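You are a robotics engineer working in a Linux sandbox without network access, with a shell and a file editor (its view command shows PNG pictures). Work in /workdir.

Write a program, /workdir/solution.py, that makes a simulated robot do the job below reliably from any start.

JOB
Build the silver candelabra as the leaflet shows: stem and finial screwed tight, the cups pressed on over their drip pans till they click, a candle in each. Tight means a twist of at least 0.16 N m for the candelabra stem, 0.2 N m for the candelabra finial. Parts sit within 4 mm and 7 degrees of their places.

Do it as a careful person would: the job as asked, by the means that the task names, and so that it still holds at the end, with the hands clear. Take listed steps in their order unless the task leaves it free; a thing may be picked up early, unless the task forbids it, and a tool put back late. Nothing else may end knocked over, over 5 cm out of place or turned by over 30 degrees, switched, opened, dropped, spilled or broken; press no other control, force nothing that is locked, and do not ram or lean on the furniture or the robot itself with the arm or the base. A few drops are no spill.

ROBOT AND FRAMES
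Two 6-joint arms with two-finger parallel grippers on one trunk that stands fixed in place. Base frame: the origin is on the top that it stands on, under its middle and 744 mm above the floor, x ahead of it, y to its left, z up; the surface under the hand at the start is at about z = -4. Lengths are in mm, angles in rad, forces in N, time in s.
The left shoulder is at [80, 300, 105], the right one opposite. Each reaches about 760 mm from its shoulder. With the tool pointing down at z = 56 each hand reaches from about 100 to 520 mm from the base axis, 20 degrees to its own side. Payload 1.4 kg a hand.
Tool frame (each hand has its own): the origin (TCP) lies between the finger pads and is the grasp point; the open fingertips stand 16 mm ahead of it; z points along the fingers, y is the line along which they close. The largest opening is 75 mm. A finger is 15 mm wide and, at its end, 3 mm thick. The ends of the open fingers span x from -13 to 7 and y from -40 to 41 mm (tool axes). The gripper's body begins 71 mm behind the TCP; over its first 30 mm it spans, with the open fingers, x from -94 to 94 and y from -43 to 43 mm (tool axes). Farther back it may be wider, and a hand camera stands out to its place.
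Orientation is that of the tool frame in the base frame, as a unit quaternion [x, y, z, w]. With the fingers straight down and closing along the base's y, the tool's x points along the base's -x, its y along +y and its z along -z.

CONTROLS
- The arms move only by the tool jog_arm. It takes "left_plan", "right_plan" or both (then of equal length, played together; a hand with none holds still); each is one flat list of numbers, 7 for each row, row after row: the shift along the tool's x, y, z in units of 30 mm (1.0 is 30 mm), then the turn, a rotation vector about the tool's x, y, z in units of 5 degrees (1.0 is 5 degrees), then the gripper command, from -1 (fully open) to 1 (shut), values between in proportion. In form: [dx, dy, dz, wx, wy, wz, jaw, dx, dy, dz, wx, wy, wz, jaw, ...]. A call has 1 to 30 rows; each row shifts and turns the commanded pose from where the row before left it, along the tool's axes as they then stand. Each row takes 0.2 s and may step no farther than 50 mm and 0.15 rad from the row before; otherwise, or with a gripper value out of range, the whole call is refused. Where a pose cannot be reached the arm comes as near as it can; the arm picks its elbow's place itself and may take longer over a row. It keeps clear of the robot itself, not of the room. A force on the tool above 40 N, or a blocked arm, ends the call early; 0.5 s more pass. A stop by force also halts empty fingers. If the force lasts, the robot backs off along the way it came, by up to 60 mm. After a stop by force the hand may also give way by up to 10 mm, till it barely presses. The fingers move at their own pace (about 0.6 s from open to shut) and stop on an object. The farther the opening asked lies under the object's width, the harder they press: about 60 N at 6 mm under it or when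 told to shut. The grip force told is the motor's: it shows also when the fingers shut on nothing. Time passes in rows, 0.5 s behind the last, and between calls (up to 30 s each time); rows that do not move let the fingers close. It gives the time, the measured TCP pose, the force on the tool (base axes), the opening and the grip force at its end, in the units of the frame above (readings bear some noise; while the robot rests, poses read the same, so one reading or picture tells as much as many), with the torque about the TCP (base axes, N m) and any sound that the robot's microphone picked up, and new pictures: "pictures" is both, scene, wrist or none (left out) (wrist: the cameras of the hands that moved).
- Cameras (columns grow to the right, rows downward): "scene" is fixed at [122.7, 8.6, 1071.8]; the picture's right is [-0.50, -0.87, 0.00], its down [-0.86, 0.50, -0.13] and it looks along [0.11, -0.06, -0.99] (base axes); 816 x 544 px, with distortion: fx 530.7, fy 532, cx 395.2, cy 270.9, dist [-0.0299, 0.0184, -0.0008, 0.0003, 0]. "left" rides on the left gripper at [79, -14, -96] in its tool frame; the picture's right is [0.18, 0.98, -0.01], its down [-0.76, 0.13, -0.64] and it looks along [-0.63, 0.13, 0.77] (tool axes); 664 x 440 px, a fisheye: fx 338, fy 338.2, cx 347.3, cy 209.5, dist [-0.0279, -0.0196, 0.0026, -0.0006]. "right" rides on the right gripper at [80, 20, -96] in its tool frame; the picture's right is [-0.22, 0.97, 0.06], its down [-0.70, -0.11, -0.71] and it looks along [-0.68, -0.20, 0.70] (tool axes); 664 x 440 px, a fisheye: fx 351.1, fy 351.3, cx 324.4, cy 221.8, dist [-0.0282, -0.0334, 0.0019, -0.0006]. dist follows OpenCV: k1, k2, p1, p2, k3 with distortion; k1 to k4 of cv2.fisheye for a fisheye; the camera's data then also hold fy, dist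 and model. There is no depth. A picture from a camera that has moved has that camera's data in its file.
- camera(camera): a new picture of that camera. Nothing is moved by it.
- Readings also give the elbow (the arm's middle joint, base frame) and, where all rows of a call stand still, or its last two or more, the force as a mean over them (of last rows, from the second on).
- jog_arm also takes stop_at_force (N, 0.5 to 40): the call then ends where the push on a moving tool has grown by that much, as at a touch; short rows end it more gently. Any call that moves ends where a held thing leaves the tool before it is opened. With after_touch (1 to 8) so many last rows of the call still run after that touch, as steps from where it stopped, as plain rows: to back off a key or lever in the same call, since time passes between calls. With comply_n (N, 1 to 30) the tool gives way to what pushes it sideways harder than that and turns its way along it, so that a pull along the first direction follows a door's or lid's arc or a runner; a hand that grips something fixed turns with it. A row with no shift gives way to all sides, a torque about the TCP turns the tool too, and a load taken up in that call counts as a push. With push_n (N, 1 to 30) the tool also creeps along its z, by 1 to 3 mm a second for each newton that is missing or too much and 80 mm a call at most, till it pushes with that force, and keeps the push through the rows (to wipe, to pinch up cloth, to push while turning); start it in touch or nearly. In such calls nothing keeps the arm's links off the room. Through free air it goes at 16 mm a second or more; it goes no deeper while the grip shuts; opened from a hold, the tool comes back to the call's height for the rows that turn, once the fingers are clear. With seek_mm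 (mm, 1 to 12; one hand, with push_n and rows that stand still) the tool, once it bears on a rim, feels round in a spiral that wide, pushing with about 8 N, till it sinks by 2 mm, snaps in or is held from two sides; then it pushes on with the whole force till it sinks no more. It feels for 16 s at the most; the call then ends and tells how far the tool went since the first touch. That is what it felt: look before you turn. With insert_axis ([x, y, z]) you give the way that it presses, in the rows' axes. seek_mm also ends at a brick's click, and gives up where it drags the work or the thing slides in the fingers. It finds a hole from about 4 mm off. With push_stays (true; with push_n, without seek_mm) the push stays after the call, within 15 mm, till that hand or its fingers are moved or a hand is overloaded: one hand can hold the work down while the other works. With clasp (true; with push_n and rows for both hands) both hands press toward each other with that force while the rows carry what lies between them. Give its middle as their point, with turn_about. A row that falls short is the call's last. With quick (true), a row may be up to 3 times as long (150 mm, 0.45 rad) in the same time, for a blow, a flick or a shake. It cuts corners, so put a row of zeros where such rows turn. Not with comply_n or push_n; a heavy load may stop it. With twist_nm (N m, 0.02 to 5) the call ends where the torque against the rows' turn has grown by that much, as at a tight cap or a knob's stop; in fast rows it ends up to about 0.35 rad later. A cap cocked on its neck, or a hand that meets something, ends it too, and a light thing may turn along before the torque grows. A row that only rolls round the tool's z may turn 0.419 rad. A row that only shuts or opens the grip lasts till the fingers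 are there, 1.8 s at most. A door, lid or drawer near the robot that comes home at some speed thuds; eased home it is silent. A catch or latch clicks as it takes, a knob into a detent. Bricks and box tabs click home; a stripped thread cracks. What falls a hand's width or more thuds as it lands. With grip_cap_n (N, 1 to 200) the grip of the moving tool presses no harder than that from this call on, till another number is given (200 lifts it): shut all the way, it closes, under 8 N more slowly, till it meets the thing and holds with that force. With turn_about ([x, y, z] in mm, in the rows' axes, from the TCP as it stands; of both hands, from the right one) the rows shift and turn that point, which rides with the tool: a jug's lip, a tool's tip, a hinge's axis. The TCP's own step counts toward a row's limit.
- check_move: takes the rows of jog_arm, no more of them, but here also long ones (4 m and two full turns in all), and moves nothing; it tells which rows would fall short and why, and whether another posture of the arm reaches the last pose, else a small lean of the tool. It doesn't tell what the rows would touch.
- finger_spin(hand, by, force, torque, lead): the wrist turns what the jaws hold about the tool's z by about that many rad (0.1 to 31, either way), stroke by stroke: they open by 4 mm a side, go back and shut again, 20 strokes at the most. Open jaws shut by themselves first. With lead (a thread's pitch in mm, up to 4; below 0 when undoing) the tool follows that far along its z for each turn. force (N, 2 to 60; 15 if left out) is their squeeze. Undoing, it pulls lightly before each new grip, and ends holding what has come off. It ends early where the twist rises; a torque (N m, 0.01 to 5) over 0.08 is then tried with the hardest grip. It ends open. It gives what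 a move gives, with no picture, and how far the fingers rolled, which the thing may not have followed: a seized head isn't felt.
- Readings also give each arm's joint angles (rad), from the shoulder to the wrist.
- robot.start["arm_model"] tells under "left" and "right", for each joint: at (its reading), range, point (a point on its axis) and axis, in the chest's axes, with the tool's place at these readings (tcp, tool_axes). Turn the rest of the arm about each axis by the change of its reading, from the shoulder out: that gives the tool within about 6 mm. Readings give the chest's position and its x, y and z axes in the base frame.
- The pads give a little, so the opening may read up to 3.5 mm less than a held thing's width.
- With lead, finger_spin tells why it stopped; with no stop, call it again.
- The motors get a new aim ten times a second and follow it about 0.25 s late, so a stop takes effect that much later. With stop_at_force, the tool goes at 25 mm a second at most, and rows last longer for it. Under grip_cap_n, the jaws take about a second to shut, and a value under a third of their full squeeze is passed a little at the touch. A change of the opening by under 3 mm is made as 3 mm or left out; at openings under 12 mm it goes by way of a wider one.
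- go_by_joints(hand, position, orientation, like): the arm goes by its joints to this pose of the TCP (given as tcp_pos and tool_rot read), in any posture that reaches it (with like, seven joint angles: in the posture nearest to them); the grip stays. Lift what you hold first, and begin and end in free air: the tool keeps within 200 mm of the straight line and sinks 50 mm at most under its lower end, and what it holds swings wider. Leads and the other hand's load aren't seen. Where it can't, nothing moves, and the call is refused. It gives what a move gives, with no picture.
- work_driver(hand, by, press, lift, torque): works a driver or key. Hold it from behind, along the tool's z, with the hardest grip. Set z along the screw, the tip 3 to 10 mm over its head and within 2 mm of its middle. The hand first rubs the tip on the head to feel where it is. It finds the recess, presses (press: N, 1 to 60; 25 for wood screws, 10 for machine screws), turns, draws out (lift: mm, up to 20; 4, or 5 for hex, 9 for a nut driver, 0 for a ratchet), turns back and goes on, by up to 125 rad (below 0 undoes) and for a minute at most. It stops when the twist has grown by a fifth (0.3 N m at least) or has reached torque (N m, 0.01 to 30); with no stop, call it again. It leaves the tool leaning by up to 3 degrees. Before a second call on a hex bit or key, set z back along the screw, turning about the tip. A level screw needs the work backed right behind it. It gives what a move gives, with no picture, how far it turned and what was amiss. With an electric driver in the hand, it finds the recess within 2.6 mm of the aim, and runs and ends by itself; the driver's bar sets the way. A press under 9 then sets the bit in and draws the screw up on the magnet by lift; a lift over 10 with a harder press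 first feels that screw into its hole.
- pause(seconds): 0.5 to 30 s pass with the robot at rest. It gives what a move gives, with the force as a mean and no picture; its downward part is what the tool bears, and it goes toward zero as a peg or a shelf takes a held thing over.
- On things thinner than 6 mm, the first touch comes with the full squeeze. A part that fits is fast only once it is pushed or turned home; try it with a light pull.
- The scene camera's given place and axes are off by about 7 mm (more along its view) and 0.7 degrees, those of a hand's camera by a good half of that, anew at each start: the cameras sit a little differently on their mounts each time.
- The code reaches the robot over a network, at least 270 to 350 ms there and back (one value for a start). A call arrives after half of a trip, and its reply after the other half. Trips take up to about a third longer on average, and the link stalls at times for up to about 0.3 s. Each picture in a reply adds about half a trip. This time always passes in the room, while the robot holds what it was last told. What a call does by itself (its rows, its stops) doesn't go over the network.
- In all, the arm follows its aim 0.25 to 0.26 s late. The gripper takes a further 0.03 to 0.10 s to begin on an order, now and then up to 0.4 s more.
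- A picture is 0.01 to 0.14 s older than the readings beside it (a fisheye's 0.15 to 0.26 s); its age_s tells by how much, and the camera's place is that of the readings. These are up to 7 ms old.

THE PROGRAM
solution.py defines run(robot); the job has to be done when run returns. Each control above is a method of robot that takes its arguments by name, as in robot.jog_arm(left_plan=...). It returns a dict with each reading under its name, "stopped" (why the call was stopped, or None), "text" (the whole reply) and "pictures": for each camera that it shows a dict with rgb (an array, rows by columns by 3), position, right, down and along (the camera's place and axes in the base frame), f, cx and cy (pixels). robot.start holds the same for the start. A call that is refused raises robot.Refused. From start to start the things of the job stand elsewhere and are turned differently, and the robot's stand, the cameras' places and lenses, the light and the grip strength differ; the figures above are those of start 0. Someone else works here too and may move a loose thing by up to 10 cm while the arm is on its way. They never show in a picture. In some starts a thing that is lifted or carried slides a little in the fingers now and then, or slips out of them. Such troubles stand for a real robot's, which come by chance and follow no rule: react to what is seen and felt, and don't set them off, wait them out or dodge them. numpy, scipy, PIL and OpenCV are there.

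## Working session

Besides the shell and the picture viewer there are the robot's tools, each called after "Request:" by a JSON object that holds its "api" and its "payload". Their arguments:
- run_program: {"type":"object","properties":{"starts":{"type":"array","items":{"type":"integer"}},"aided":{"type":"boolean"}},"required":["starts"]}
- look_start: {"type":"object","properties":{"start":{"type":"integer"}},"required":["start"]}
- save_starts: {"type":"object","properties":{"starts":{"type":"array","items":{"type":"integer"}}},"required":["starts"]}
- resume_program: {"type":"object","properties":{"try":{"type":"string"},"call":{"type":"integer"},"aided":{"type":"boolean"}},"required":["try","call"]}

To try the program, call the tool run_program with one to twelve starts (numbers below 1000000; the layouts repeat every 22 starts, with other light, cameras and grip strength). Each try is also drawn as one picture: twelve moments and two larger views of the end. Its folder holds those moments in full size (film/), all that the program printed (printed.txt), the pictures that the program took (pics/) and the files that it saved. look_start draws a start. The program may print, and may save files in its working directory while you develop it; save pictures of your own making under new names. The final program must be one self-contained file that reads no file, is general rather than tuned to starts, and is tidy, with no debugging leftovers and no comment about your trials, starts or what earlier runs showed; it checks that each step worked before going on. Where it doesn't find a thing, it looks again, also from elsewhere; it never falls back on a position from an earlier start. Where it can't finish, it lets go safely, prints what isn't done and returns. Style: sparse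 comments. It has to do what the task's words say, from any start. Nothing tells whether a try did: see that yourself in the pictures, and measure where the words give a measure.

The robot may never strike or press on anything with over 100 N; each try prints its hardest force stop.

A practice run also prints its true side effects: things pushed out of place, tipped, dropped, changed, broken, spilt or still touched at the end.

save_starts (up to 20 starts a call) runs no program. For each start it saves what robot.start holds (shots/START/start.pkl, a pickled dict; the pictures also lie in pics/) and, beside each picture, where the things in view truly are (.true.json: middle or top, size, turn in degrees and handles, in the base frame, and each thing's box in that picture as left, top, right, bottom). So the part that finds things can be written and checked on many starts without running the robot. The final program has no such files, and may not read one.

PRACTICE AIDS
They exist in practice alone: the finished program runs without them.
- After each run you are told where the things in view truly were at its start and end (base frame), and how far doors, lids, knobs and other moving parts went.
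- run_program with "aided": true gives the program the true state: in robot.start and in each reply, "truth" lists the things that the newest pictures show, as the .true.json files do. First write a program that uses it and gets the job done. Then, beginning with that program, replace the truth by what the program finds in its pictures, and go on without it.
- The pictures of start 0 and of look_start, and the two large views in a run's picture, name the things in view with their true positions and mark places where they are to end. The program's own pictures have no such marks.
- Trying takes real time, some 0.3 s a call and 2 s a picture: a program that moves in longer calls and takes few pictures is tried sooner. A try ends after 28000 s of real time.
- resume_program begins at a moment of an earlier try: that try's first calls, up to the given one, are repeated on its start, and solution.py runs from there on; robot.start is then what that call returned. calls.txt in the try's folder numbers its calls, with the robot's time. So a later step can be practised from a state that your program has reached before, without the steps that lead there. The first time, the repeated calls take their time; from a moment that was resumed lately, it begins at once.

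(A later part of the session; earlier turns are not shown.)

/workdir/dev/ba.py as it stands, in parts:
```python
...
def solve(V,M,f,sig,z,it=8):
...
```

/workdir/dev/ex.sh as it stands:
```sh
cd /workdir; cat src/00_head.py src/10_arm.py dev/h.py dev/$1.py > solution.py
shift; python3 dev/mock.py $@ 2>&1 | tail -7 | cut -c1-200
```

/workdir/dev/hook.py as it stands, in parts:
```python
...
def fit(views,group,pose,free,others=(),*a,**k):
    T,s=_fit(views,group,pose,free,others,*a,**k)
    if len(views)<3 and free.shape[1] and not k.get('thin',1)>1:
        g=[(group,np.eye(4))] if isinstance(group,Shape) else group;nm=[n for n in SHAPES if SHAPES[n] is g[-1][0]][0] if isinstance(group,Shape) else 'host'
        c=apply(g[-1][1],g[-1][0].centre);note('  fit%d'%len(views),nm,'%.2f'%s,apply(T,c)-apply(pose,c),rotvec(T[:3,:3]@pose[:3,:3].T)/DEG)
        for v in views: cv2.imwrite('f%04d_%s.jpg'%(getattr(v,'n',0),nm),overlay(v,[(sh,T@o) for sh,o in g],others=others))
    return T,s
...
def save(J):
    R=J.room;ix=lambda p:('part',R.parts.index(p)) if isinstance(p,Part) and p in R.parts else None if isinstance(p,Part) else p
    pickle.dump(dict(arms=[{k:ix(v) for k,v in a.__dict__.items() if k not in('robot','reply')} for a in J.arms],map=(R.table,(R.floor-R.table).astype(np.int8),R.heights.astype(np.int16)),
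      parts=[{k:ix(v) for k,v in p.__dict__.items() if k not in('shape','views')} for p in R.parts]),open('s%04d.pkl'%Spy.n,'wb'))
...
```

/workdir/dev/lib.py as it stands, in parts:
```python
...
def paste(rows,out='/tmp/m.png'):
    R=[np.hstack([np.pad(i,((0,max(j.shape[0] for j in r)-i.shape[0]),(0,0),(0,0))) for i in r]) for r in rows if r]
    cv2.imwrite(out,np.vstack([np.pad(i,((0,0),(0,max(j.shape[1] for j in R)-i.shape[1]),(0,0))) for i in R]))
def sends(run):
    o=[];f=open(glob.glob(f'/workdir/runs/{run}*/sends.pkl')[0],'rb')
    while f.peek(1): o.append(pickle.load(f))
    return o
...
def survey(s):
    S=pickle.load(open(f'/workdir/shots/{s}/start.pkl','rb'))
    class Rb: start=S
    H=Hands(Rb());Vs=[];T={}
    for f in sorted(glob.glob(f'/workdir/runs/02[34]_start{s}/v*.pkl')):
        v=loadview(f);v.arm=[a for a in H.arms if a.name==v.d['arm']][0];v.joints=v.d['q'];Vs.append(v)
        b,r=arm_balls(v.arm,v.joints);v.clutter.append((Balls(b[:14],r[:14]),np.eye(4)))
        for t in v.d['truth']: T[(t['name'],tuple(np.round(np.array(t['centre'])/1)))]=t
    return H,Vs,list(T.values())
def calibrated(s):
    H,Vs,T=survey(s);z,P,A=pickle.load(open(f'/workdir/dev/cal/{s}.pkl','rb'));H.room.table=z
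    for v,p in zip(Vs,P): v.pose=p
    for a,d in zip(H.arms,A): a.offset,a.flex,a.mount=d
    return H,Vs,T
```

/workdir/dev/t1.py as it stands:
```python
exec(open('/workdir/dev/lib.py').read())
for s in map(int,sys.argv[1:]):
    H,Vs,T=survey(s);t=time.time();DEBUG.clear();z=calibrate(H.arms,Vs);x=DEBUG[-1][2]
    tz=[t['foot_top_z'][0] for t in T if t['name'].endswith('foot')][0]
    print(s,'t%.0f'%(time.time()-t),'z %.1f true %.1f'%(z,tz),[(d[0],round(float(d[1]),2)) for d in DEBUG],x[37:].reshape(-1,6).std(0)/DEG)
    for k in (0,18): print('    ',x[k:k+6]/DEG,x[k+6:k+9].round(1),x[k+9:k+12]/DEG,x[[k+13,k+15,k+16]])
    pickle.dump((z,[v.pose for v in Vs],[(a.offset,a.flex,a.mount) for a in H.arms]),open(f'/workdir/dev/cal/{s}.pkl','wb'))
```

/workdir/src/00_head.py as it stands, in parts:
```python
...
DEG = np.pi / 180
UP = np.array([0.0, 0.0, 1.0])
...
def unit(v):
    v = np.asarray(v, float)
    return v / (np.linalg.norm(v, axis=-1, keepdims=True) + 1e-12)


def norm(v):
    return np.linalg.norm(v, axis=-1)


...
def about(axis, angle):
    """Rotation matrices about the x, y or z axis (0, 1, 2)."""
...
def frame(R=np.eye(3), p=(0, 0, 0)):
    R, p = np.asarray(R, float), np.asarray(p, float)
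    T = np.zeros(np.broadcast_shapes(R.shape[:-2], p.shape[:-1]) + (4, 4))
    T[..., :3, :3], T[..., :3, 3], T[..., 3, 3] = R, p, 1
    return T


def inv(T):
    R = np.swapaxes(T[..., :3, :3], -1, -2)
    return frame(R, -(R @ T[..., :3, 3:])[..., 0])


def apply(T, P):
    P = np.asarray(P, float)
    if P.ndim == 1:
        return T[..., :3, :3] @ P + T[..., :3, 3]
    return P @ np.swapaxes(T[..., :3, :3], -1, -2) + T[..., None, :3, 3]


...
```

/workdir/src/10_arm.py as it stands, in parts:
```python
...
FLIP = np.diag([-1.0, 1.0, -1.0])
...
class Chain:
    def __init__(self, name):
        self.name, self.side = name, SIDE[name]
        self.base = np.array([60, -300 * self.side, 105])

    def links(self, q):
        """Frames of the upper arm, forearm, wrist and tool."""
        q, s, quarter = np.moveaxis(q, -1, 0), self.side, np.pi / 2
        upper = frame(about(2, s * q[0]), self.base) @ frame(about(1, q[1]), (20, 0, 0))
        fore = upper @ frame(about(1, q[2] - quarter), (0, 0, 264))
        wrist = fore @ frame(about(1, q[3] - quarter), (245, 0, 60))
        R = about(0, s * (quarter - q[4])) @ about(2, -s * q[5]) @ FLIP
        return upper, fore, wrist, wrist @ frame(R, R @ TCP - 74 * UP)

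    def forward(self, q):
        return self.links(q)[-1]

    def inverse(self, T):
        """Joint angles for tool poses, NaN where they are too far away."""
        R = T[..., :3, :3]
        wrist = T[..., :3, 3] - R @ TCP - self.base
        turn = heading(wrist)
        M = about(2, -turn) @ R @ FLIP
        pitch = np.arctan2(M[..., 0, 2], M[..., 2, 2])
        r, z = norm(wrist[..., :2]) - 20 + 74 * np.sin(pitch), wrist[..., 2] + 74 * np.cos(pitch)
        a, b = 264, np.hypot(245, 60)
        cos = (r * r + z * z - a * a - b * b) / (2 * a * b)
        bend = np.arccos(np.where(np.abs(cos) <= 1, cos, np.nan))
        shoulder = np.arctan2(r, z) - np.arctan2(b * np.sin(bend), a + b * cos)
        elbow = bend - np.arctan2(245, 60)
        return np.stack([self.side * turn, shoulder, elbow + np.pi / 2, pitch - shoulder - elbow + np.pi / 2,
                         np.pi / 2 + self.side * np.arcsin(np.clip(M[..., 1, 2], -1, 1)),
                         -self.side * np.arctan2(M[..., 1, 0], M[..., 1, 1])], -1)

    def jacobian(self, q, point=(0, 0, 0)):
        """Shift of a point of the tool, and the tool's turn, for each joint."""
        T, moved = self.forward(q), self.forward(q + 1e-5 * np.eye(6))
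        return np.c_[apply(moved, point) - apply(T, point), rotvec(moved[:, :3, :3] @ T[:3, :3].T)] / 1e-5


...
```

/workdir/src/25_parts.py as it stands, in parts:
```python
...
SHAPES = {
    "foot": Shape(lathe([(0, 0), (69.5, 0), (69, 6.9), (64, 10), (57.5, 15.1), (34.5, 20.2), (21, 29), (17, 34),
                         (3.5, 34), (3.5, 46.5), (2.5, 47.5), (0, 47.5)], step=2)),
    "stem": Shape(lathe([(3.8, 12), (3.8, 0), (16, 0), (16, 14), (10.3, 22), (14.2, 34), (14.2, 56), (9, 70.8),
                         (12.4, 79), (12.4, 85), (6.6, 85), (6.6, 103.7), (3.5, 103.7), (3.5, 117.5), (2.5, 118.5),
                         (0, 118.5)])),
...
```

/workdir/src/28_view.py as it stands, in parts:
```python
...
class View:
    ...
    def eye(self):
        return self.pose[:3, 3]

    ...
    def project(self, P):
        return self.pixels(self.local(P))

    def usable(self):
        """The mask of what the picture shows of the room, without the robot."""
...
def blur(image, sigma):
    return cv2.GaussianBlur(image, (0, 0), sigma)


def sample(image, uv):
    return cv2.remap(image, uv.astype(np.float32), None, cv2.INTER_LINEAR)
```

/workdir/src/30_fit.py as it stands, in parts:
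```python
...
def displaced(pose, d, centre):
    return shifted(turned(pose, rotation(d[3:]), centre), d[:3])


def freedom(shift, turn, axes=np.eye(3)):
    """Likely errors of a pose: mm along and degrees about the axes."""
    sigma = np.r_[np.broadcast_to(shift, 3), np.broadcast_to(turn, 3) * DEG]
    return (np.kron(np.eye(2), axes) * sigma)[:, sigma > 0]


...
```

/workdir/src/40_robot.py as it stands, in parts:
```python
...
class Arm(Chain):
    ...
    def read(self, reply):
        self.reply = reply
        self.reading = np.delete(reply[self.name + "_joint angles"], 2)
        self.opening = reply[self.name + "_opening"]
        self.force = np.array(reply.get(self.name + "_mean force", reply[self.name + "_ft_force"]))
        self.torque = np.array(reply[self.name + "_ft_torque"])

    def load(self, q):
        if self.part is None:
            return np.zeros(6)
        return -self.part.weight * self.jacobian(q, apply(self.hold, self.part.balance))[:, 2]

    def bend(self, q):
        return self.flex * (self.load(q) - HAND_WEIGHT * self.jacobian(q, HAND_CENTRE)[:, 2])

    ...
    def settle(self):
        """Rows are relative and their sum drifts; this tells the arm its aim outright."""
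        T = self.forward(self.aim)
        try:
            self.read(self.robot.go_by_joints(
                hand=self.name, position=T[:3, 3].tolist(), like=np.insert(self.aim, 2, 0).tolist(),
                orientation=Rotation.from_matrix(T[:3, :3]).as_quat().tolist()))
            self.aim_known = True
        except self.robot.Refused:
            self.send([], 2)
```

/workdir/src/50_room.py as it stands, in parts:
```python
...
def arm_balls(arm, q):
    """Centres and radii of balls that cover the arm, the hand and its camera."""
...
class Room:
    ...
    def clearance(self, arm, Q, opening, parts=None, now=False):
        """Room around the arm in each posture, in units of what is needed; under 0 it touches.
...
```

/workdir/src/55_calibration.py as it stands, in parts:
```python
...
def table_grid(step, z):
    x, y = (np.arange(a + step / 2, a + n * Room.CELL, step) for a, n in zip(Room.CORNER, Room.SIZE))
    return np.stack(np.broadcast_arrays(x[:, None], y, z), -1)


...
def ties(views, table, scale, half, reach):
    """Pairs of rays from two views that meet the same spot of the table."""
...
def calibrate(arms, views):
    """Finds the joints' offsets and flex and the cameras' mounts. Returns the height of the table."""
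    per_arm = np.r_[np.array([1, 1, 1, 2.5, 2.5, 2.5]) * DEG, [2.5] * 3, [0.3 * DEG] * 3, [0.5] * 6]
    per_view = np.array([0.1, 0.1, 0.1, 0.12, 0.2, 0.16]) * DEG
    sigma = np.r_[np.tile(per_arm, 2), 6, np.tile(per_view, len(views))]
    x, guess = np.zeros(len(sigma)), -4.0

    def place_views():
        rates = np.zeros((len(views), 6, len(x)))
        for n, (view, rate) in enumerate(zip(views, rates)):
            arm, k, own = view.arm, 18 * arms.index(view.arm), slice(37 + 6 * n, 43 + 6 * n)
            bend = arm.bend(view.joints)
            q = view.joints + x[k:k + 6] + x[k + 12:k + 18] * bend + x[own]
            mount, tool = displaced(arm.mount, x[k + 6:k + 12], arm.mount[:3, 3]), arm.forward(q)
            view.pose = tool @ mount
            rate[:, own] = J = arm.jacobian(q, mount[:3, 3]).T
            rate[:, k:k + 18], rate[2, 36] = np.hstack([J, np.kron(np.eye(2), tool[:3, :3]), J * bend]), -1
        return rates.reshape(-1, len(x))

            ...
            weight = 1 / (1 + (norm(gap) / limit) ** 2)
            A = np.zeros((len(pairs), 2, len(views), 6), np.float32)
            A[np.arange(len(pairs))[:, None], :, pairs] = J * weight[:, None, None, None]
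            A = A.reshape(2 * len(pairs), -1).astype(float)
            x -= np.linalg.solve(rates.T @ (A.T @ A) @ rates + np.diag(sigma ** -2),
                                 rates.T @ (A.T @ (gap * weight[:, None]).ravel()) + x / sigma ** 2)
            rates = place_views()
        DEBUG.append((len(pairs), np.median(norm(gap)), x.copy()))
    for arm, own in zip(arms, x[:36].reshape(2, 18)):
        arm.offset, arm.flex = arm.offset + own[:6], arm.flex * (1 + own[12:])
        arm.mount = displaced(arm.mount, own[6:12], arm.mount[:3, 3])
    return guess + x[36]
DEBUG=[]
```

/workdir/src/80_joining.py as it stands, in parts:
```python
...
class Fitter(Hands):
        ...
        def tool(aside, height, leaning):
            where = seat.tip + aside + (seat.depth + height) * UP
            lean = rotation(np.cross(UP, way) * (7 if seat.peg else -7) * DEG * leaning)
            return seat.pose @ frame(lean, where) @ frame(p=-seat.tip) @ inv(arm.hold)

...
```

```bash
cd /workdir && export OMP_NUM_THREADS=1 && (python3 dev/t1.py $(seq 1 15) 17 18 19 20 21 > /tmp/cal.txt &) ; cat > dev/sv2.py <<'E'
exec(open('/workdir/dev/lib.py').read())
H,Vs,T=survey(0);room=H.room;rng=np.random.default_rng(1)
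per_arm = np.r_[np.array([1, 1, 1, 2.5, 2.5, 2.5]) * DEG, [3.5] * 3, [0.3 * DEG] * 3, [0.3] * 6];pv=np.array([.07,.08,.08,.1,.26,.14])*DEG
def rate(a,q,pt=None):
    k=18*H.arms.index(a);J=a.jacobian(q,a.mount[:3,3] if pt is None else pt).T;tool=a.forward(q);R=np.zeros((6,41));R[:,k:k+18]=np.hstack([J,np.kron(np.eye(2),tool[:3,:3])*(pt is None),J*a.bend(q)])
    p=apply(tool,a.mount[:3,3] if pt is None else pt);R[:3,36:39]=np.eye(3);R[:3,39]=np.cross(UP,p);R[5,39]=1;R[:3,40]=p
    return R,J
def info(a,q):
    R,J=rate(a,q);C=(J*pv**2)@J.T+np.diag([.1]*3+[.0004]*3)**2;return R.T@np.linalg.solve(C,R)
I0=np.diag(np.r_[np.tile(per_arm,2),[100]*5]**-2.)+sum(info(v.arm,v.joints) for v in Vs)
a=H.arms[1];W=[]
for r,z,p in ((200,20,0),(350,20,10),(550,20,45),(400,170,50),(450,170,30),(500,100,70),(300,60,40)):
    for az in (-.5,.7): W.append(rate(a,a.inverse(frame(about(2,az)@about(1,-p*DEG)@FLIP,a.base*[1,1,0]+[r*np.cos(az),r*np.sin(az),z])),np.zeros(3))[0])
W=np.array(W)
def ev(E):
    C=np.linalg.inv(I0+sum(info(b,q) for b in H.arms for q in E));v=np.einsum('nai,ij,naj->a',W,C,W)/len(W)
    return np.sqrt(v[:3]),np.sqrt(v[3:])/DEG,np.sqrt(np.diag(C))[24:27],np.sqrt(np.diag(C))[18:24]/DEG
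print(ev([]))
Q=rng.uniform([.1,-.7,.45,-.5,.5,-1.95],[.9,.8,2.6,1.45,2.64,1.95],(20000,6));b,r=arm_balls(a,Q);Tl=a.forward(Q);C=Tl@a.mount
low=np.minimum((b[:,14:,2]-r[14:]).min(1),apply(Tl,(0,0,16))[:,2]-10);far=np.maximum((b[...,0]+r).max(1),Tl[:,0,3]+15)
ray=C[:,:3,:3]@unit([0,-.3,1]);hit=C[:,:3,3]-ray*(C[:,2,3]/ray[:,2])[:,None]
ok=(low>145)&((far<470)|(low>330))&(ray[:,2]<-.7)&(C[:,2,3]<520)&(hit[:,0]>120)&(hit[:,0]<450)&(np.abs(hit[:,1])<300)
Q=Q[ok];Q=Q[room.clearance(a,Q,14.)>5][:400];print(len(Q));E=[]
for i in range(5):
    f=lambda e:(e[0]**2).sum()+(e[2]**2).sum()
    E.append(min(Q,key=lambda q:f(ev(E+[q]))));print(E[-1],a.forward(E[-1])[:3,3],*ev(E))
E
python3 dev/sv2.py; sleep 60; grep true /tmp/cal.txt
```

```text
(array([0.45, 0.39, 0.42]), array([0.16, 0.13, 0.24]), array([0.16, 0.64, 0.29]), array([0.03, 0.06, 0.18, 0.16, 0.07, 0.3 ]))
158
[ 0.12 -0.34  2.28  0.97  0.52  0.94] [ 225.27 -117.07  191.92] [0.35 0.34 0.39] [0.16 0.13 0.24] [0.15 0.64 0.21] [0.03 0.05 0.1  0.1  0.06 0.3 ]
[ 0.68 -0.57  2.54  0.2   1.05  1.75] [212.75 -21.91 182.58] [0.31 0.32 0.35] [0.16 0.12 0.24] [0.15 0.64 0.18] [0.03 0.05 0.08 0.08 0.06 0.3 ]
[0.31 0.05 1.89 1.34 0.8  1.3 ] [253.74 -85.19 175.08] [0.29 0.3  0.33] [0.16 0.12 0.24] [0.15 0.64 0.18] [0.03 0.05 0.07 0.08 0.06 0.3 ]
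[ 0.68 -0.68  1.52  1.45  1.37  1.74] [ 149.14 -132.07  371.89] [0.27 0.29 0.32] [0.16 0.12 0.24] [0.14 0.64 0.18] [0.03 0.05 0.07 0.07 0.06 0.29]
[ 0.68 -0.57  2.54  0.2   1.05  1.75] [212.75 -21.91 182.58] [0.26 0.29 0.31] [0.16 0.12 0.24] [0.14 0.64 0.16] [0.03 0.05 0.06 0.06 0.06 0.29]
```

```bash
cd /workdir && sleep 45; cut -c1-130 /tmp/cal.txt | awk 'NR%3==1{print $1,$2,$4,$6,$4-$6,$12,$13,$14,$15,$16,$17,$18}'; python3 - <<'E'
import re,numpy as np
np.set_printoptions(precision=2,suppress=True,linewidth=170)
A=np.array([[float(x) for x in re.findall(r'-?\d+\.\d*',l)] for l in open('/tmp/cal.txt') if l.startswith('  ')]);print(A.mean(0),A.std(0),np.abs(A).max(0),sep='\n')
E
```

```text
<stdin>:3: RuntimeWarning: Mean of empty slice.
numpy/_core/_methods.py:144: RuntimeWarning: invalid value encountered in scalar divide
  ret = ret.dtype.type(ret / rcount)
numpy/_core/_methods.py:222: RuntimeWarning: Degrees of freedom <= 0 for slice
  ret = _var(a, axis=axis, dtype=dtype, out=out, ddof=ddof,
numpy/_core/_methods.py:180: RuntimeWarning: invalid value encountered in divide
  arrmean = um.true_divide(arrmean, div, out=arrmean,
numpy/_core/_methods.py:214: RuntimeWarning: invalid value encountered in scalar divide
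  ret = ret.dtype.type(ret / rcount)
Traceback (most recent call last):
  File "<stdin>", line 3, in <module>
ValueError: zero-size array to reduction operation maximum which has no identity
```

```bash
cd /workdir && while pgrep -f dev/t1.py >/dev/null; do sleep 3; done; cut -c1-130 /tmp/cal.txt | awk 'NR%3==1{print $1,$2,$4,$6,$4-$6,$12,$13,$14,$15,$16,$17,$18}'; python3 - <<'E'
import re,numpy as np
np.set_printoptions(precision=2,suppress=True,linewidth=170)
A=np.array([[float(x) for x in re.findall(r'-?\d+\.\d*',l)] for l in open('/tmp/cal.txt') if l.startswith('  ')]);print(A.mean(0),A.std(0),np.abs(A).max(0),sep='\n')
E
```

```text
1 t7 -5.1 -8.0 2.9 0.26)] [0.06 0.06 0.07 0.1 0.24 0.14]
2 t8 -6.6 -3.0 -3.6 0.24)] [0.08 0.09 0.09 0.08 0.34 0.15]
3 t7 -4.4 -2.0 -2.4 0.23)] [0.08 0.08 0.08 0.08 0.29 0.14]
4 t7 -5.5 -7.0 1.5 0.25)] [0.07 0.09 0.1 0.1 0.31 0.17]
5 t7 0.8 0.0 0.8 0.21)] [0.07 0.06 0.07 0.08 0.23 0.13]
6 t7 -9.9 -8.0 -1.9 0.23)] [0.07 0.08 0.09 0.09 0.3 0.13]
7 t7 -3.9 -5.0 1.1 0.23)] [0.06 0.09 0.08 0.08 0.32 0.14]
8 t6 -5.5 -7.0 1.5 0.25)] [0.09 0.08 0.09 0.11 0.27 0.14]
9 t7 -6.2 -3.0 -3.2 0.25)] [0.1 0.1 0.12 0.11 0.46 0.14]
10 t6 -12.3 -9.0 -3.3 0.23)] [0.07 0.09 0.09 0.09 0.35 0.15]
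11 t7 -0.8 -4.0 3.2 0.22)] [0.07 0.09 0.1 0.09 0.37 0.13]
12 t5 -7.3 -9.0 1.7 0.21)] [0.06 0.08 0.07 0.08 0.32 0.14]
13 t6 -6.7 -9.0 2.3 0.27)] [0.07 0.09 0.09 0.14 0.37 0.14]
14 t6 -4.6 -5.0 0.4 0.23)] [0.05 0.08 0.08 0.06 0.27 0.12]
15 t6 -5.9 -8.0 2.1 0.22)] [0.06 0.1 0.09 0.08 0.39 0.15]
17 t7 -1.8 -4.0 2.2 0.25)] [0.08 0.1 0.11 0.11 0.43 0.15]
18 t6 5.3 -2.0 7.3 0.23)] [0.09 0.07 0.1 0.09 0.38 0.14]
19 t7 -4.0 -8.0 4 0.22)] [0.07 0.05 0.05 0.08 0.2 0.14]
20 t7 -6.6 -9.0 2.4 0.24)] [0.09 0.1 0.12 0.14 0.44 0.14]
21 t7 -0.6 -2.0 1.4 0.22)] [0.07 0.06 0.06 0.07 0.26 0.12]
[ 0.13  0.07 -0.09  0.06  0.19  0.31  2.02  0.81 -0.72 -0.01 -0.   -0.03  0.22  0.01 -0.08]
[1.52 0.26 0.68 1.87 1.26 1.99 3.34 2.55 3.32 0.24 0.23 0.08 0.12 0.15 0.13]
[ 2.89  0.72  1.73  3.93  3.    4.18 10.9   6.7   6.6   0.54  0.59  0.18  0.52  0.33  0.47]
```

```bash
cd /workdir && export OMP_NUM_THREADS=1 && cat > dev/t2.py <<'E'
exec(open('/workdir/dev/lib.py').read())
src=open('/workdir/src/55_calibration.py').read().replace("np.array([0.1, 0.1, 0.1, 0.12, 0.2, 0.16])","np.ones(6)*.8");exec(src)
for s in map(int,sys.argv[1:]):
    H,Vs,T=survey(s);M=[a.mount for a in H.arms];z=calibrate(H.arms,Vs);S={e['n']:e for e in sends('02[34]_start%d/'%s)};N=sorted(int(f[-8:-4]) for f in glob.glob(f'/workdir/runs/02[34]_start{s}/v*.pkl'))
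    pairs=ties(Vs,z,1,14,3)[0];cnt=np.bincount(pairs.ravel(),minlength=len(Vs));pts=[]
    for t in T:
        k=t['name'].split()[-1]
        if k in('foot','pan','candle') or (k=='hub' and t['tilt']<1):
            c=np.array(t['centre'])-UP*t['size'][2]/2;vs=sorted([v for v in Vs if sample(v.usable(),v.project(c[None,None]))[0,0]],key=lambda v:norm(v.eye-c))[:6]
            if len(vs)>3:
                P,sc=fit(vs,SHAPES[k],frame(about(2,t['yaw']*DEG),c),freedom(4,0))
                if sc>.25: pts.append((c,P[:3,3],k))
    pickle.dump(dict(z=z,tz=[t['foot_top_z'][0] for t in T if t['name'].endswith('foot')][0],M=M,pts=pts,V=[dict(S[n],pose=v.pose,cnt=c) for n,v,c in zip(N,Vs,cnt)]),open(f'/workdir/dev/cal/free{s}.pkl','wb'))
E
(python3 dev/t2.py $(seq 0 10) & python3 dev/t2.py $(seq 11 21); wait); ls dev/cal | wc -l; python3 - <<'E'
import pickle,numpy as np
np.set_printoptions(precision=2,suppress=True,linewidth=170)
for s in (0,18):
    d=pickle.load(open(f'/workdir/shots/{s}/start.pkl','rb'))
    print(str(d['arm_model']['right'])[:1100])
E
```

```text
22
{'at': [0.00977, 0.44262, 0.0, 1.28666, 1.42611, 1.56067, 0.01501], 'range': [[-2.58309, 3.01942], [-1.53589, 2.05949], [0.0, 0.0], [0.03491, 3.05433], [-1.53589, 1.53589], [0.03491, 3.10669], [-2.05949, 2.05949]], 'point': [[60.0, -300.0, -40.9], [80.0, -299.8, 0.0], [80.0, -299.8, 0.0], [193.1, -298.7, 238.6], [444.5, -296.2, 259.2], [482.9, -295.9, 184.6], [443.0, -295.9, 149.9]], 'axis': [[0.0, 0.0, 1.0], [-0.0098, 1.0, 0.0], [0.0, 0.0, 0.0], [-0.0098, 1.0, 0.0], [-0.0098, 1.0, 0.0], [-0.9999, -0.0098, 0.0138], [-0.0139, 0.01, -0.9999]], 'slides': [False, False, False, False, False, False, False], 'tcp': [397.1, -294.3, 19.5], 'tool_axes': [[-0.9999, 0.0052, 0.0139], [0.0054, 0.9999, 0.0099], [-0.0139, 0.01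, -0.9999]]}
{'at': [-1.02852, 0.03368, 0.0, 1.79298, 1.32523, 1.5783, -1.01927], 'range': [[-2.58309, 3.01942], [-1.53589, 2.05949], [0.0, 0.0], [0.03491, 3.05433], [-1.53589, 1.53589], [0.03491, 3.10669], [-2.05949, 2.05949]], 'point': [[60.0, -300.0, -40.9], [70.3, -317.1, 0.0], [70.3, -317.1, 0.0], [74.9, -324.7, 263.9], [205.1, -540.8, 259.9], [225.1, -574.0, 185.5], [204.3, -539.9, 150.6]], 'axis': [[0.0, 0.0, 1.0], [0.8565, 0.5161, 0.0], [0.0, 0.0, 0.0], [0.8565, 0.5161, 0.0], [0.8565, 0.5161, 0.0], [-0.5161, 0.8565, 0.0102], [-0.0117, 0.0049, -0.9999]], 'slides': [False, False, False, False, False, False, False], 'tcp': [158.7, -538.9, 20.2], 'tool_axes': [[-0.9999, 0.0092, 0.0118], [0.0092, 0.9999, 0.0048], [-0.0117, 0.0049, -0.9999]]}Traceback (most recent call last):
  File "/workdir/dev/t2.py", line 4, in <module>
    H,Vs,T=survey(s);M=[a.mount for a in H.arms];z=calibrate(H.arms,Vs);S={e['n']:e for e in sends('02[34]_start%d/'%s)};N=sorted(int(f[-8:-4]) for f in glob.glob(f'/workdir/runs/02[34]_start{s}/v*.pkl'))
                                                                                             ~~~~~^^^^^^^^^^^^^^^^^^^^^
  File "<string>", line 9, in sends
IndexError: list index out of range
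Traceback (most recent call last):
  File "/workdir/dev/t2.py", line 4, in <module>
    H,Vs,T=survey(s);M=[a.mount for a in H.arms];z=calibrate(H.arms,Vs);S={e['n']:e for e in sends('02[34]_start%d/'%s)};N=sorted(int(f[-8:-4]) for f in glob.glob(f'/workdir/runs/02[34]_start{s}/v*.pkl'))
                                                                                             ~~~~~^^^^^^^^^^^^^^^^^^^^^
  File "<string>", line 9, in sends
IndexError: list index out of range
```

```bash
cd /workdir && export OMP_NUM_THREADS=1 && sed -i "s#glob.glob(f'/workdir/runs/{run}\*/sends.pkl')\[0\]#sorted(glob.glob(f'/workdir/runs/{run}*/sends.pkl'))[0]#" dev/lib.py && sed -i "s#_start%d/'%s#_start%d'%s#" dev/t2.py && (python3 dev/t2.py $(seq 0 10) & python3 dev/t2.py $(seq 11 21); wait); cat > dev/t3.py <<'E'
exec(open('/workdir/dev/lib.py').read())
from scipy.optimize import least_squares
def data(s):
    D=pickle.load(open(f'/workdir/dev/cal/free{s}.pkl','rb'));A=np.array([p[0] for p in D['pts']]);B=np.array([p[1] for p in D['pts']])
    f=lambda x,P:(1+x[3])*(P-[0,0,D['z']])@about(2,x[2]).T+[x[0],x[1],D['tz']]
    r=least_squares(lambda x:(f(x,B)-A)[:,:2].ravel(),np.zeros(4),loss='soft_l1',f_scale=.5);x=r.x
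    for v in D['V']: v['true']=frame(about(2,x[2])@v['pose'][:3,:3],f(x,v['pose'][:3,3]))
    D['sim']=x,len(A),np.median(np.abs(r.fun));return D
if __name__=='__main__':
  for s in (18,9):
    D=data(s);print(s,D['sim'],D['z'],D['tz']);h='right';c=Chain(h);M=D['M'][1];Vv=[v for v in D['V'] if v['h']==h and v['cnt']>40]
    def err(x): return np.array([c.inverse(v['true']@inv(displaced(M,x,M[:3,3])))-v['read'] for v in Vv])/DEG
    x=least_squares(lambda x:np.r_[(err(x)-err(x).mean(0)).ravel()/.5,x/[1,1,1,.003,.003,.003]],np.zeros(6)).x;print(x[:3],x[3:]/DEG)
    for v,e in sorted(zip(Vv,err(x)),key=lambda t:round(t[0]['read'][5])): print(e,v['read'],((v['aim']-v['read'])/DEG).round(1))
E
python3 dev/t3.py
```

```text
18 (array([-4.26, -1.27,  0.02,  0.01]), 10, np.float64(0.23475435496334285)) 1.175525655260027 -2.0
[0.13 0.98 1.18] [-0.04 -0.19 -0.06]
[-1.64  0.17  1.26  0.88 -0.5   2.45] [ 1.2  -0.09  1.75  1.45  2.1  -1.88] [ 0.3  0.6 -0.8  0.2  0.9 -0.7]
[-1.21  0.89  0.03  0.89 -1.06  2.46] [ 0.48 -0.11  1.76  1.45  2.1  -1.89] [-0.3 -0.7  0.4  0.2  0.8 -0.5]
[-0.7   1.42 -0.7   1.05 -1.86  3.12] [-0.25 -0.11  1.76  1.45  2.1  -1.89] [-0.1 -0.9  0.6  0.2  1.  -0.2]
[ 0.26  1.6  -0.44  1.61 -2.51  4.34] [-0.96 -0.1   1.75  1.45  2.1  -1.89] [-0.3 -1.1  0.9  0.3  0.8 -0.5]
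[-0.96  0.93 -0.18  1.91 -0.79  2.55] [ 0.66  0.1   1.35  1.42  1.25 -0.7 ] [-0.2  0.9 -1.1 -0.3 -0.8 -0.5]
[-0.62  1.43 -1.22  2.03 -1.41  3.22] [-0.06  0.1   1.35  1.42  1.25 -0.7 ] [-0.4  0.8 -0.9 -0.2 -0.9 -0.8]
[-0.22  1.41 -0.82  1.48 -2.08  3.93] [-0.78  0.1   1.35  1.43  1.25 -0.7 ] [-0.3  0.8 -0.9  0.4 -0.7 -0.6]
[ 0.29  1.37  0.02  1.49 -2.38  4.32] [-1.5   0.1   1.35  1.42  1.25 -0.7 ] [-0.3  0.9 -1.  -0.2 -0.8 -0.5]
[-1.33  0.51  0.57  1.36 -0.9   2.29] [ 0.84 -0.3   1.66  1.43  1.45  0.15] [-0.3 -0.9  0.8  0.5  0.5 -0.7]
[-1.09  0.96 -0.16  1.07 -1.6   2.67] [ 0.12 -0.31  1.66  1.43  1.45  0.14] [-0.3 -0.8  0.8  0.5  0.3 -0.5]
[-0.42  1.16 -0.13  0.9  -2.15  3.56] [-0.6  -0.31  1.67  1.43  1.44  0.14] [-0.3 -0.5  0.5  0.7  0.7 -0.5]
[ 0.25  0.97  0.6   0.77 -2.52  4.34] [-1.32 -0.3   1.66  1.43  1.45  0.15] [-0.4 -0.9  0.9  0.5  0.5 -0.9]
[-0.94  0.76  0.6   2.02 -0.25  2.36] [1.02 0.12 1.27 1.34 1.05 1.95] [-0.3  0.8 -0.9 -0.5 -1.   0.7]
[-0.71  1.3  -0.83  1.94 -0.7   2.73] [0.3  0.12 1.27 1.35 1.05 1.96] [-0.3  0.8 -0.9 -0.9 -1.   0.5]
[-0.72  1.38 -0.93  1.5  -1.47  3.26] [-0.42  0.12  1.27  1.34  1.05  1.96] [-0.4  0.9 -1.  -0.6 -1.1  0.4]
[-0.11  1.33 -0.23  0.96 -1.82  4.21] [-1.14  0.12  1.27  1.34  1.05  1.96] [-0.3  0.8 -1.  -0.6 -0.8  0.5]
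9 (array([10.95, -0.41,  0.01, -0.01]), 4, np.float64(0.1482489210293636)) -4.95990533688727 -3.0
[-0.57 -0.75 -1.66] [-0.01 -0.11  0.04]
[-2.71  1.59 -0.07  1.66  0.82 -5.03] [ 1.2  -0.1   1.74  1.44  2.1  -1.89] [ 0.4  0.7 -0.3  0.8  1.  -0.5]
[-0.46  3.28 -2.18  2.64  0.36 -2.9 ] [ 0.48 -0.11  1.75  1.47  2.1  -1.88] [-0.3 -0.7  0.7 -0.7  1.2 -0.7]
[ 1.47  3.56 -2.57  3.79 -0.48 -0.46] [-0.24 -0.1   1.75  1.45  2.1  -1.89] [-0.2 -0.9  0.8  0.4  1.  -0.3]
[ 3.38  2.49 -1.22  5.05 -1.01  1.86] [-0.96 -0.1   1.75  1.45  2.1  -1.89] [-0.3 -1.   0.8  0.4  1.  -0.5]
[-1.65  3.39 -3.29  5.07  0.65 -4.11] [ 0.66  0.1   1.35  1.43  1.25 -0.7 ] [-0.3  0.8 -0.9  0.8 -0.7 -0.5]
[ 0.27  3.77 -3.94  4.46  0.31 -1.91] [-0.07  0.1   1.35  1.43  1.25 -0.7 ] [-0.1  0.8 -1.   0.8 -0.9 -0.6]
[ 1.48  2.21 -1.95  3.73 -0.22 -0.44] [-0.78  0.1   1.35  1.42  1.25 -0.7 ] [-0.4  0.7 -1.  -0.2 -0.9 -0.9]
[ 2.05 -0.24  1.74  3.06 -0.25  0.38] [-1.5   0.1   1.35  1.43  1.25 -0.7 ] [-0.6  0.7 -0.9 -0.4 -1.1 -0.8]
[-2.97  2.51 -0.72  3.36 -0.16 -5.21] [ 0.84 -0.31  1.66  1.43  1.44  0.14] [-0.2 -0.7  0.8  0.8  0.8 -0.5]
[-0.    2.66 -1.05  2.53  0.19 -2.14] [ 0.12 -0.31  1.67  1.43  1.45  0.14] [-0.3 -0.5  0.4  0.9  0.4 -0.4]
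[ 2.32  2.04 -0.75  2.91  0.02  0.17] [-0.6  -0.31  1.66  1.43  1.45  0.15] [-0.3 -0.7  0.8  0.6  0.5 -0.6]
[ 3.25  0.39  0.89  3.4  -0.16  1.3 ] [-1.32 -0.31  1.67  1.43  1.45  0.14] [-0.3 -0.5  0.7  0.6  0.5 -0.5]
[-2.22  2.43 -1.72  5.39  0.11 -4.99] [1.02 0.12 1.27 1.34 1.05 1.95] [-0.4  0.7 -1.  -0.8 -0.9  0.6]
[-0.48  3.25 -3.09  4.46  0.07 -2.88] [0.3  0.12 1.26 1.34 1.05 1.95] [-0.3  0.7 -0.7 -0.8 -0.8  0.7]
[ 0.98  2.23 -1.67  3.11 -0.23 -1.05] [-0.42  0.12  1.26  1.35  1.05  1.96] [-0.4  0.7 -0.7 -0.9 -1.2  0.3]
[ 1.74  0.35  0.99  2.15 -0.43  0.16] [-1.14  0.12  1.27  1.35  1.05  1.95] [-0.4  0.7 -1.  -0.9 -1.1  0.6]
```

```bash
cd /workdir && export OMP_NUM_THREADS=1 && cat > dev/t4.py <<'E'
__name__='x';exec(open('/workdir/dev/t3.py').read())
H=survey(0)[0];ALL=[]
for s in range(22):
    D=data(s);o=''
    for a,M in zip(H.arms,D['M']):
        Vv=[v for v in D['V'] if v['h']==a.name and v['cnt']>40];T=np.array([v['true'] for v in Vv]);Q=np.array([v['q'] for v in Vv]);Bn=np.array([a.bend(q) for q in Q]);b0=a.base*1.
        def err(x): return (a.inverse(inv(displaced(np.eye(4),np.r_[x[6:11],0],b0))@T@inv(displaced(M,x[:6],M[:3,3])))-Q-Bn*x[11:17])/DEG
        x=least_squares(lambda x:np.r_[(err(x)-err(x).mean(0)).ravel()/.1,x/[4,4,4,.005,.005,.005,9,9,5,.02,.02,*[.5]*6]],np.zeros(17)).x;e=err(x)
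        o+=' | %s %s %s'%(x[6:9].round(1),(x[9:11]/DEG).round(1),e.mean(0)[:3].round(1));ALL.append(np.r_[e.std(0),e.mean(0),x[:3],x[[12,14,15]]])
    print(s,o)
ALL=np.array(ALL);print(ALL.mean(0),ALL.std(0),sep='\n')
E
python3 dev/t4.py
```

```text
0  | [-5.6 -1.1 -3.5] [ 0.  -0.6] [ 0.2  0.2 -0.7] | [ 1.9 -0.6 -1.8] [-0.  -0.8] [0.1 0.1 0.1]
1  | [12.  -1.5 -8. ] [-0.5 -0.3] [-0.5  0.4 -1.1] | [-4.4 -1.1 -3.3] [ 0.  -0.3] [ 0.2  0.3 -0.6]
2  | [ 3.4 -1.2 -1.6] [-0.2 -0.6] [-0.  -0.2  0.6] | [-0.6  4.3 -3. ] [ 0.  -1.2] [0.7 0.2 0.6]
3  | [ 8.4 -5.7 -3.4] [-0.4 -0.5] [ 0.6  0.2 -0.1] | [-7.2 -1.4  2.2] [-0.  -0.9] [-0.2  0.1  1.1]
4  | [-9.7 -2.9 -2.3] [-0.1 -0.5] [-0.3  0.4 -0.6] | [ 1.  -1.8 -4.5] [ 0.2 -0.8] [-0.7  0.8 -0.6]
5  | [-10.9  -3.3  -0.4] [-0.1 -0.4] [ 0.2  0.1 -0. ] | [10.4 -2.5 -3. ] [ 0.2 -0.6] [ 0.5 -0.1  0.3]
6  | [-5.9 -1.8 -1.7] [-0.5 -0.8] [0.8 0.1 0.2] | [12.7  2.6 -1.1] [ 0.1 -0.7] [0.6 0.1 1. ]
7  | [13.2 -0.5 -3.5] [-0.3 -1. ] [-0.   0.7 -0.4] | [-7.1 -0.5 -0.1] [-0.  -0.6] [-0.1  0.3 -0.2]
8  | [-8.1  0.9 -6.7] [ 0.1 -0.5] [ 0.1  0.7 -1.9] | [19.5  3.9 -4.4] [ 0.1 -0.6] [ 0.4 -0.   0.7]
9  | [12.4 -2.4 -6.8] [-0.1 -1.2] [0.2 0.5 0. ] | [18.2  2.  -2.1] [-0.1 -1. ] [-0.3  0.   1.5]
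10  | [ 1.2 -3.4 -4. ] [-0.  -1.2] [-0.1  1.  -0.7] | [-4.9  1.2  1. ] [-0.1 -0.4] [ 0.3 -0.5  0.8]
11  | [12.6 -0.5 -6.1] [ 0.1 -1.1] [-0.4  0.5 -0.1] | [-9.8 -1.8  0.6] [ 0.  -0.6] [ 0.3 -0.1  0.9]
12  | [-6.  -2.1 -2.7] [-0.3 -0.9] [ 0.8  0.5 -0.5] | [-10.2  -1.1  -1.5] [ 0.1 -0.7] [-0.1  0.2 -0.2]
13  | [-10.9   2.8  -2.2] [-0.1 -0.8] [-0.7  0.7 -1.3] | [2.6 1.3 0.7] [-0.1 -1.1] [-0.1  0.5  0.8]
14  | [11.2  1.6 -0.4] [ 0.  -0.6] [-1.  -0.2  1. ] | [-6.4  2.1 -1.1] [-0.1 -0.8] [ 0.4 -0.   0.4]
15  | [-6.1  0.9 -5.2] [-0.  -1.4] [-0.1  1.3 -1. ] | [-8.4  0.2 -1.3] [-0.  -0.5] [ 0.4 -0.   0.2]
16  | [-12.7   2.9  -0.3] [0.  0.1] [-0.1  0.2 -0.6] | [-10.9   5.3  -2.1] [ 0.4 -0.6] [ 0.4  1.  -0.9]
17  | [ 2.   3.1 -1.2] [ 0.1 -0.6] [-0.2  0.1  0.1] | [ 5.8  1.6 -1.4] [ 0.1 -1.4] [0.3 0.7 0.8]
18  | [-8.2  3.3 -2.4] [-0.1 -0.5] [ 0.1  0.3 -0.9] | [ 8.2 -3.2 -0.6] [-0.1 -1.1] [-0.4  0.3  0.9]
19  | [-0.9  3.8  2. ] [ 0.1 -0.5] [-0.3  0.1  0.3] | [-10.3  -0.3   1.4] [ 0.1 -0.4] [ 0.  -0.4  0.8]
20  | [ 7.8  1.  -1.9] [-0.1 -0.7] [-0.1  0.1  0.4] | [12.9 -1.6 -1.2] [ 0.1 -1.2] [0.  0.6 0.9]
21  | [6.5 3.1 1.1] [-0.1 -0.7] [0.1 0.2 0.4] | [-16.8   0.9   4.5] [ 0.1 -0.6] [0.2 0.3 0.5]
[ 0.12  0.11  0.15  0.14  0.12  0.16  0.04  0.28  0.06  0.08  0.17  0.22  2.07  0.81 -0.53  0.29 -0.45  0.21]
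[0.05 0.05 0.07 0.08 0.05 0.06 0.39 0.37 0.75 2.18 1.27 2.05 3.36 2.58 3.57 0.28 0.22 0.21]
```

```bash
cd /workdir && export OMP_NUM_THREADS=1 && python3 - <<'E'
p='src/10_arm.py';s=open(p).read()
s=s.replace("self.base = np.array([60, -300 * self.side, 105])","self.base, self.root = np.array([60, -300 * self.side, 105]), np.eye(4)")
s=s.replace("upper = frame(about(2, s * q[0])","upper = self.root @ frame(about(2, s * q[0])")
s=s.replace('''too far away."""
''','''too far away."""
        T = inv(self.root) @ T
''')
open(p,'w').write(s)
p='src/40_robot.py';s=open(p).read()
s=s.replace('''        T = self.forward(self.aim)
        try:''','''        T = inv(self.root) @ self.forward(self.aim)
        try:''')
open(p,'w').write(s)
p='src/55_calibration.py';s=open(p).read()
s=s.replace('''"""Finds the joints' offsets and flex and the cameras' mounts. Returns the height of the table."""''','''"""Finds how the arms and cameras are mounted, the joints' offsets and their flex. Returns the table's height."""''')
s=s.replace("per_arm = np.r_[np.array([1, 1, 1, 2.5, 2.5, 2.5]) * DEG, [2.5] * 3, [0.3 * DEG] * 3, [0.5] * 6]",
"per_arm = np.r_[np.array([0.5, 0.5, 0.8, 2.5, 2, 2.5]) * DEG, [3.5] * 3, [0.3 * DEG] * 3, [0.4] * 6,\n                    10, 3, 3, 0.3 * DEG, 0.8 * DEG]")
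s=s.replace("18 * arms.index","23 * arms.index").replace("slice(37 + 6 * n, 43 + 6 * n)","slice(47 + 6 * n, 53 + 6 * n)").replace("x[36]","x[46]").replace("x[:36].reshape(2, 18)","x[:46].reshape(2, 23)")
s=s.replace('''            bend = arm.bend(view.joints)
''','''            arm.root, bend = displaced(np.eye(4), np.r_[x[k + 18:k + 23], 0], arm.base), arm.bend(view.joints)
''')
s=s.replace('''            rate[:, k:k + 18], rate[2, 36] = np.hstack([J, np.kron(np.eye(2), tool[:3, :3]), J * bend]), -1
''','''            rate[:, k:k + 23], rate[2, 46] = np.hstack([J, np.kron(np.eye(2), tool[:3, :3]), J * bend, np.eye(6, 5)]), -1
            rate[:3, k + 21:k + 23] = np.cross(np.eye(2, 3), view.eye - arm.base).T
''')
open(p,'w').write(s)
E
sed -i 's/a.offset,a.flex,a.mount=d/a.offset,a.flex,a.mount,a.root=d/' dev/lib.py
cat > dev/t1.py <<'E'
exec(open('/workdir/dev/lib.py').read())
for s in map(int,sys.argv[1:]):
    H,Vs,T=survey(s);t=time.time();DEBUG.clear();z=calibrate(H.arms,Vs);x=DEBUG[-1][2]
    tz=[t['foot_top_z'][0] for t in T if t['name'].endswith('foot')][0]
    print(s,'dz %.1f'%(z-tz),end='; ');np.save(f'/tmp/x{s}.npy',x)
    pickle.dump((z,[v.pose for v in Vs],[(a.offset,a.flex,a.mount,a.root) for a in H.arms]),open(f'/workdir/dev/cal/{s}.pkl','wb'))
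E
cat > dev/t1s.py <<'E'
import numpy as np
np.set_printoptions(precision=2,suppress=True,linewidth=190)
X=np.array([np.load(f'/tmp/x{s}.npy') for s in range(22)]);A=X[:,:46].reshape(-1,23)*np.r_[[57.3]*6,[1]*3,[57.3]*3,[1]*9,57.3,57.3];print();print(A.mean(0),A.std(0),sep='\n')
E=X[:,47:].reshape(22,7,4,6)*57.3;print(E.std((0,1,2)));print(E.mean((0,1)))
E
(python3 dev/t1.py $(seq 0 10) & python3 dev/t1.py $(seq 11 21); wait); python3 dev/t1s.py
```

```text
Traceback (most recent call last):
  File "/workdir/dev/t1.py", line 3, in <module>
    H,Vs,T=survey(s);t=time.time();DEBUG.clear();z=calibrate(H.arms,Vs);x=DEBUG[-1][2]
                                                   ~~~~~~~~~^^^^^^^^^^^
  File "/workdir/src/55_calibration.py", line 105, in calibrate
    arm.offset, arm.flex = arm.offset + own[:6], arm.flex * (1 + own[12:])
                                                 ~~~~~~~~~^~~~~~~~~~~~~~~~
ValueError: operands could not be broadcast together with shapes (6,) (11,) 
Traceback (most recent call last):
  File "/workdir/dev/t1.py", line 3, in <module>
    H,Vs,T=survey(s);t=time.time();DEBUG.clear();z=calibrate(H.arms,Vs);x=DEBUG[-1][2]
                                                   ~~~~~~~~~^^^^^^^^^^^
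  File "/workdir/src/55_calibration.py", line 105, in calibrate
    arm.offset, arm.flex = arm.offset + own[:6], arm.flex * (1 + own[12:])
                                                 ~~~~~~~~~^~~~~~~~~~~~~~~~
ValueError: operands could not be broadcast together with shapes (6,) (11,) 
Traceback (most recent call last):
  File "/workdir/dev/t1s.py", line 3, in <module>
    X=np.array([np.load(f'/tmp/x{s}.npy') for s in range(22)]);A=X[:,:46].reshape(-1,23)*np.r_[[57.3]*6,[1]*3,[57.3]*3,[1]*9,57.3,57.3];print();print(A.mean(0),A.std(0),sep='\n')
                ~~~~~~~^^^^^^^^^^^^^^^^^^
FileNotFoundError: [Errno 2] No such file or directory: '/tmp/x0.npy'
```

```bash
cd /workdir && export OMP_NUM_THREADS=1 && sed -i 's/own\[12:\]/own[12:18]/' src/55_calibration.py; (python3 dev/t1.py $(seq 0 10) & python3 dev/t1.py $(seq 11 21); wait) 2>&1 | tail -5; python3 dev/t1s.py 2>&1 | tail
```

```text
11 dz 2.2; 12 dz 3.9; 13 dz 3.2; 14 dz 3.5; 15 dz 2.4; 16 dz 2.1; 17 dz 3.2; 18 dz 3.4; 19 dz 1.5; 20 dz 4.4; 21 dz 2.5; 0 dz 3.2; 1 dz 2.3; 2 dz 2.3; 3 dz 1.7; 4 dz 2.0; 5 dz 0.8; 6 dz 2.5; 7 dz 3.0; 8 dz 4.0; 9 dz 2.5; 10 dz 2.5; 
[ 0.02  0.24  0.17  0.02  0.12  0.19  1.74  0.8  -0.75 -0.02 -0.02 -0.01  0.    0.13  0.   -0.14  0.08  0.    0.    0.   -0.12  0.02 -0.92]
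[0.27 0.27 0.44 2.07 1.28 2.03 3.45 2.58 3.5  0.25 0.22 0.05 0.   0.08 0.   0.06 0.07 0.   7.36 1.48 0.84 0.12 0.3 ]
[0.05 0.04 0.03 0.06 0.1  0.11]
[[ 0.03  0.    0.02  0.03 -0.06 -0.05]
 [-0.04  0.03  0.01 -0.01 -0.05  0.15]
 [ 0.02 -0.02 -0.01  0.01  0.13 -0.07]
 [-0.01 -0.01 -0.02 -0.02 -0.02 -0.03]]
```

```bash
cd /workdir && export OMP_NUM_THREADS=1; cat > dev/t5.py <<'E'
exec(open('/workdir/dev/lib.py').read())
R=[]
for s in range(22):
    H,Vs,T=calibrated(s);row=[]
    for h in (0,1):
        im=np.zeros((130,130))
        for v in Vs:
            if v.arm is not H.arms[h]: continue
            G=table_grid(4,H.room.table)[40:170,100:300];uv=v.project(G);ok=(sample(v.usable(),uv)>0)&(unit(v.eye-G)[...,2]>.5)
            L=np.log(sample(blur(v.rgb.astype(np.float32),1),uv)[ok]+10)
            im+=np.histogram2d(L[:,0]-L[:,1],L[:,1]-L[:,2],130,[[-.7,.6],[-.7,.6]])[0]
        im=cv2.applyColorMap(np.clip(np.log1p(im)*32,0,255).astype(np.uint8),cv2.COLORMAP_INFERNO);im[70,::2]=im[::2,70]=128;cv2.putText(im,str(s),(2,125),0,.5,(255,255,255));row.append(im)
    row.append(cv2.resize(Vs[17].rgb[...,::-1],(196,130),interpolation=cv2.INTER_AREA));R.append(np.hstack(row))
paste([R[i:i+3] for i in range(0,22,3)])
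E
python3 dev/t5.py
```

```text
(no output)
```

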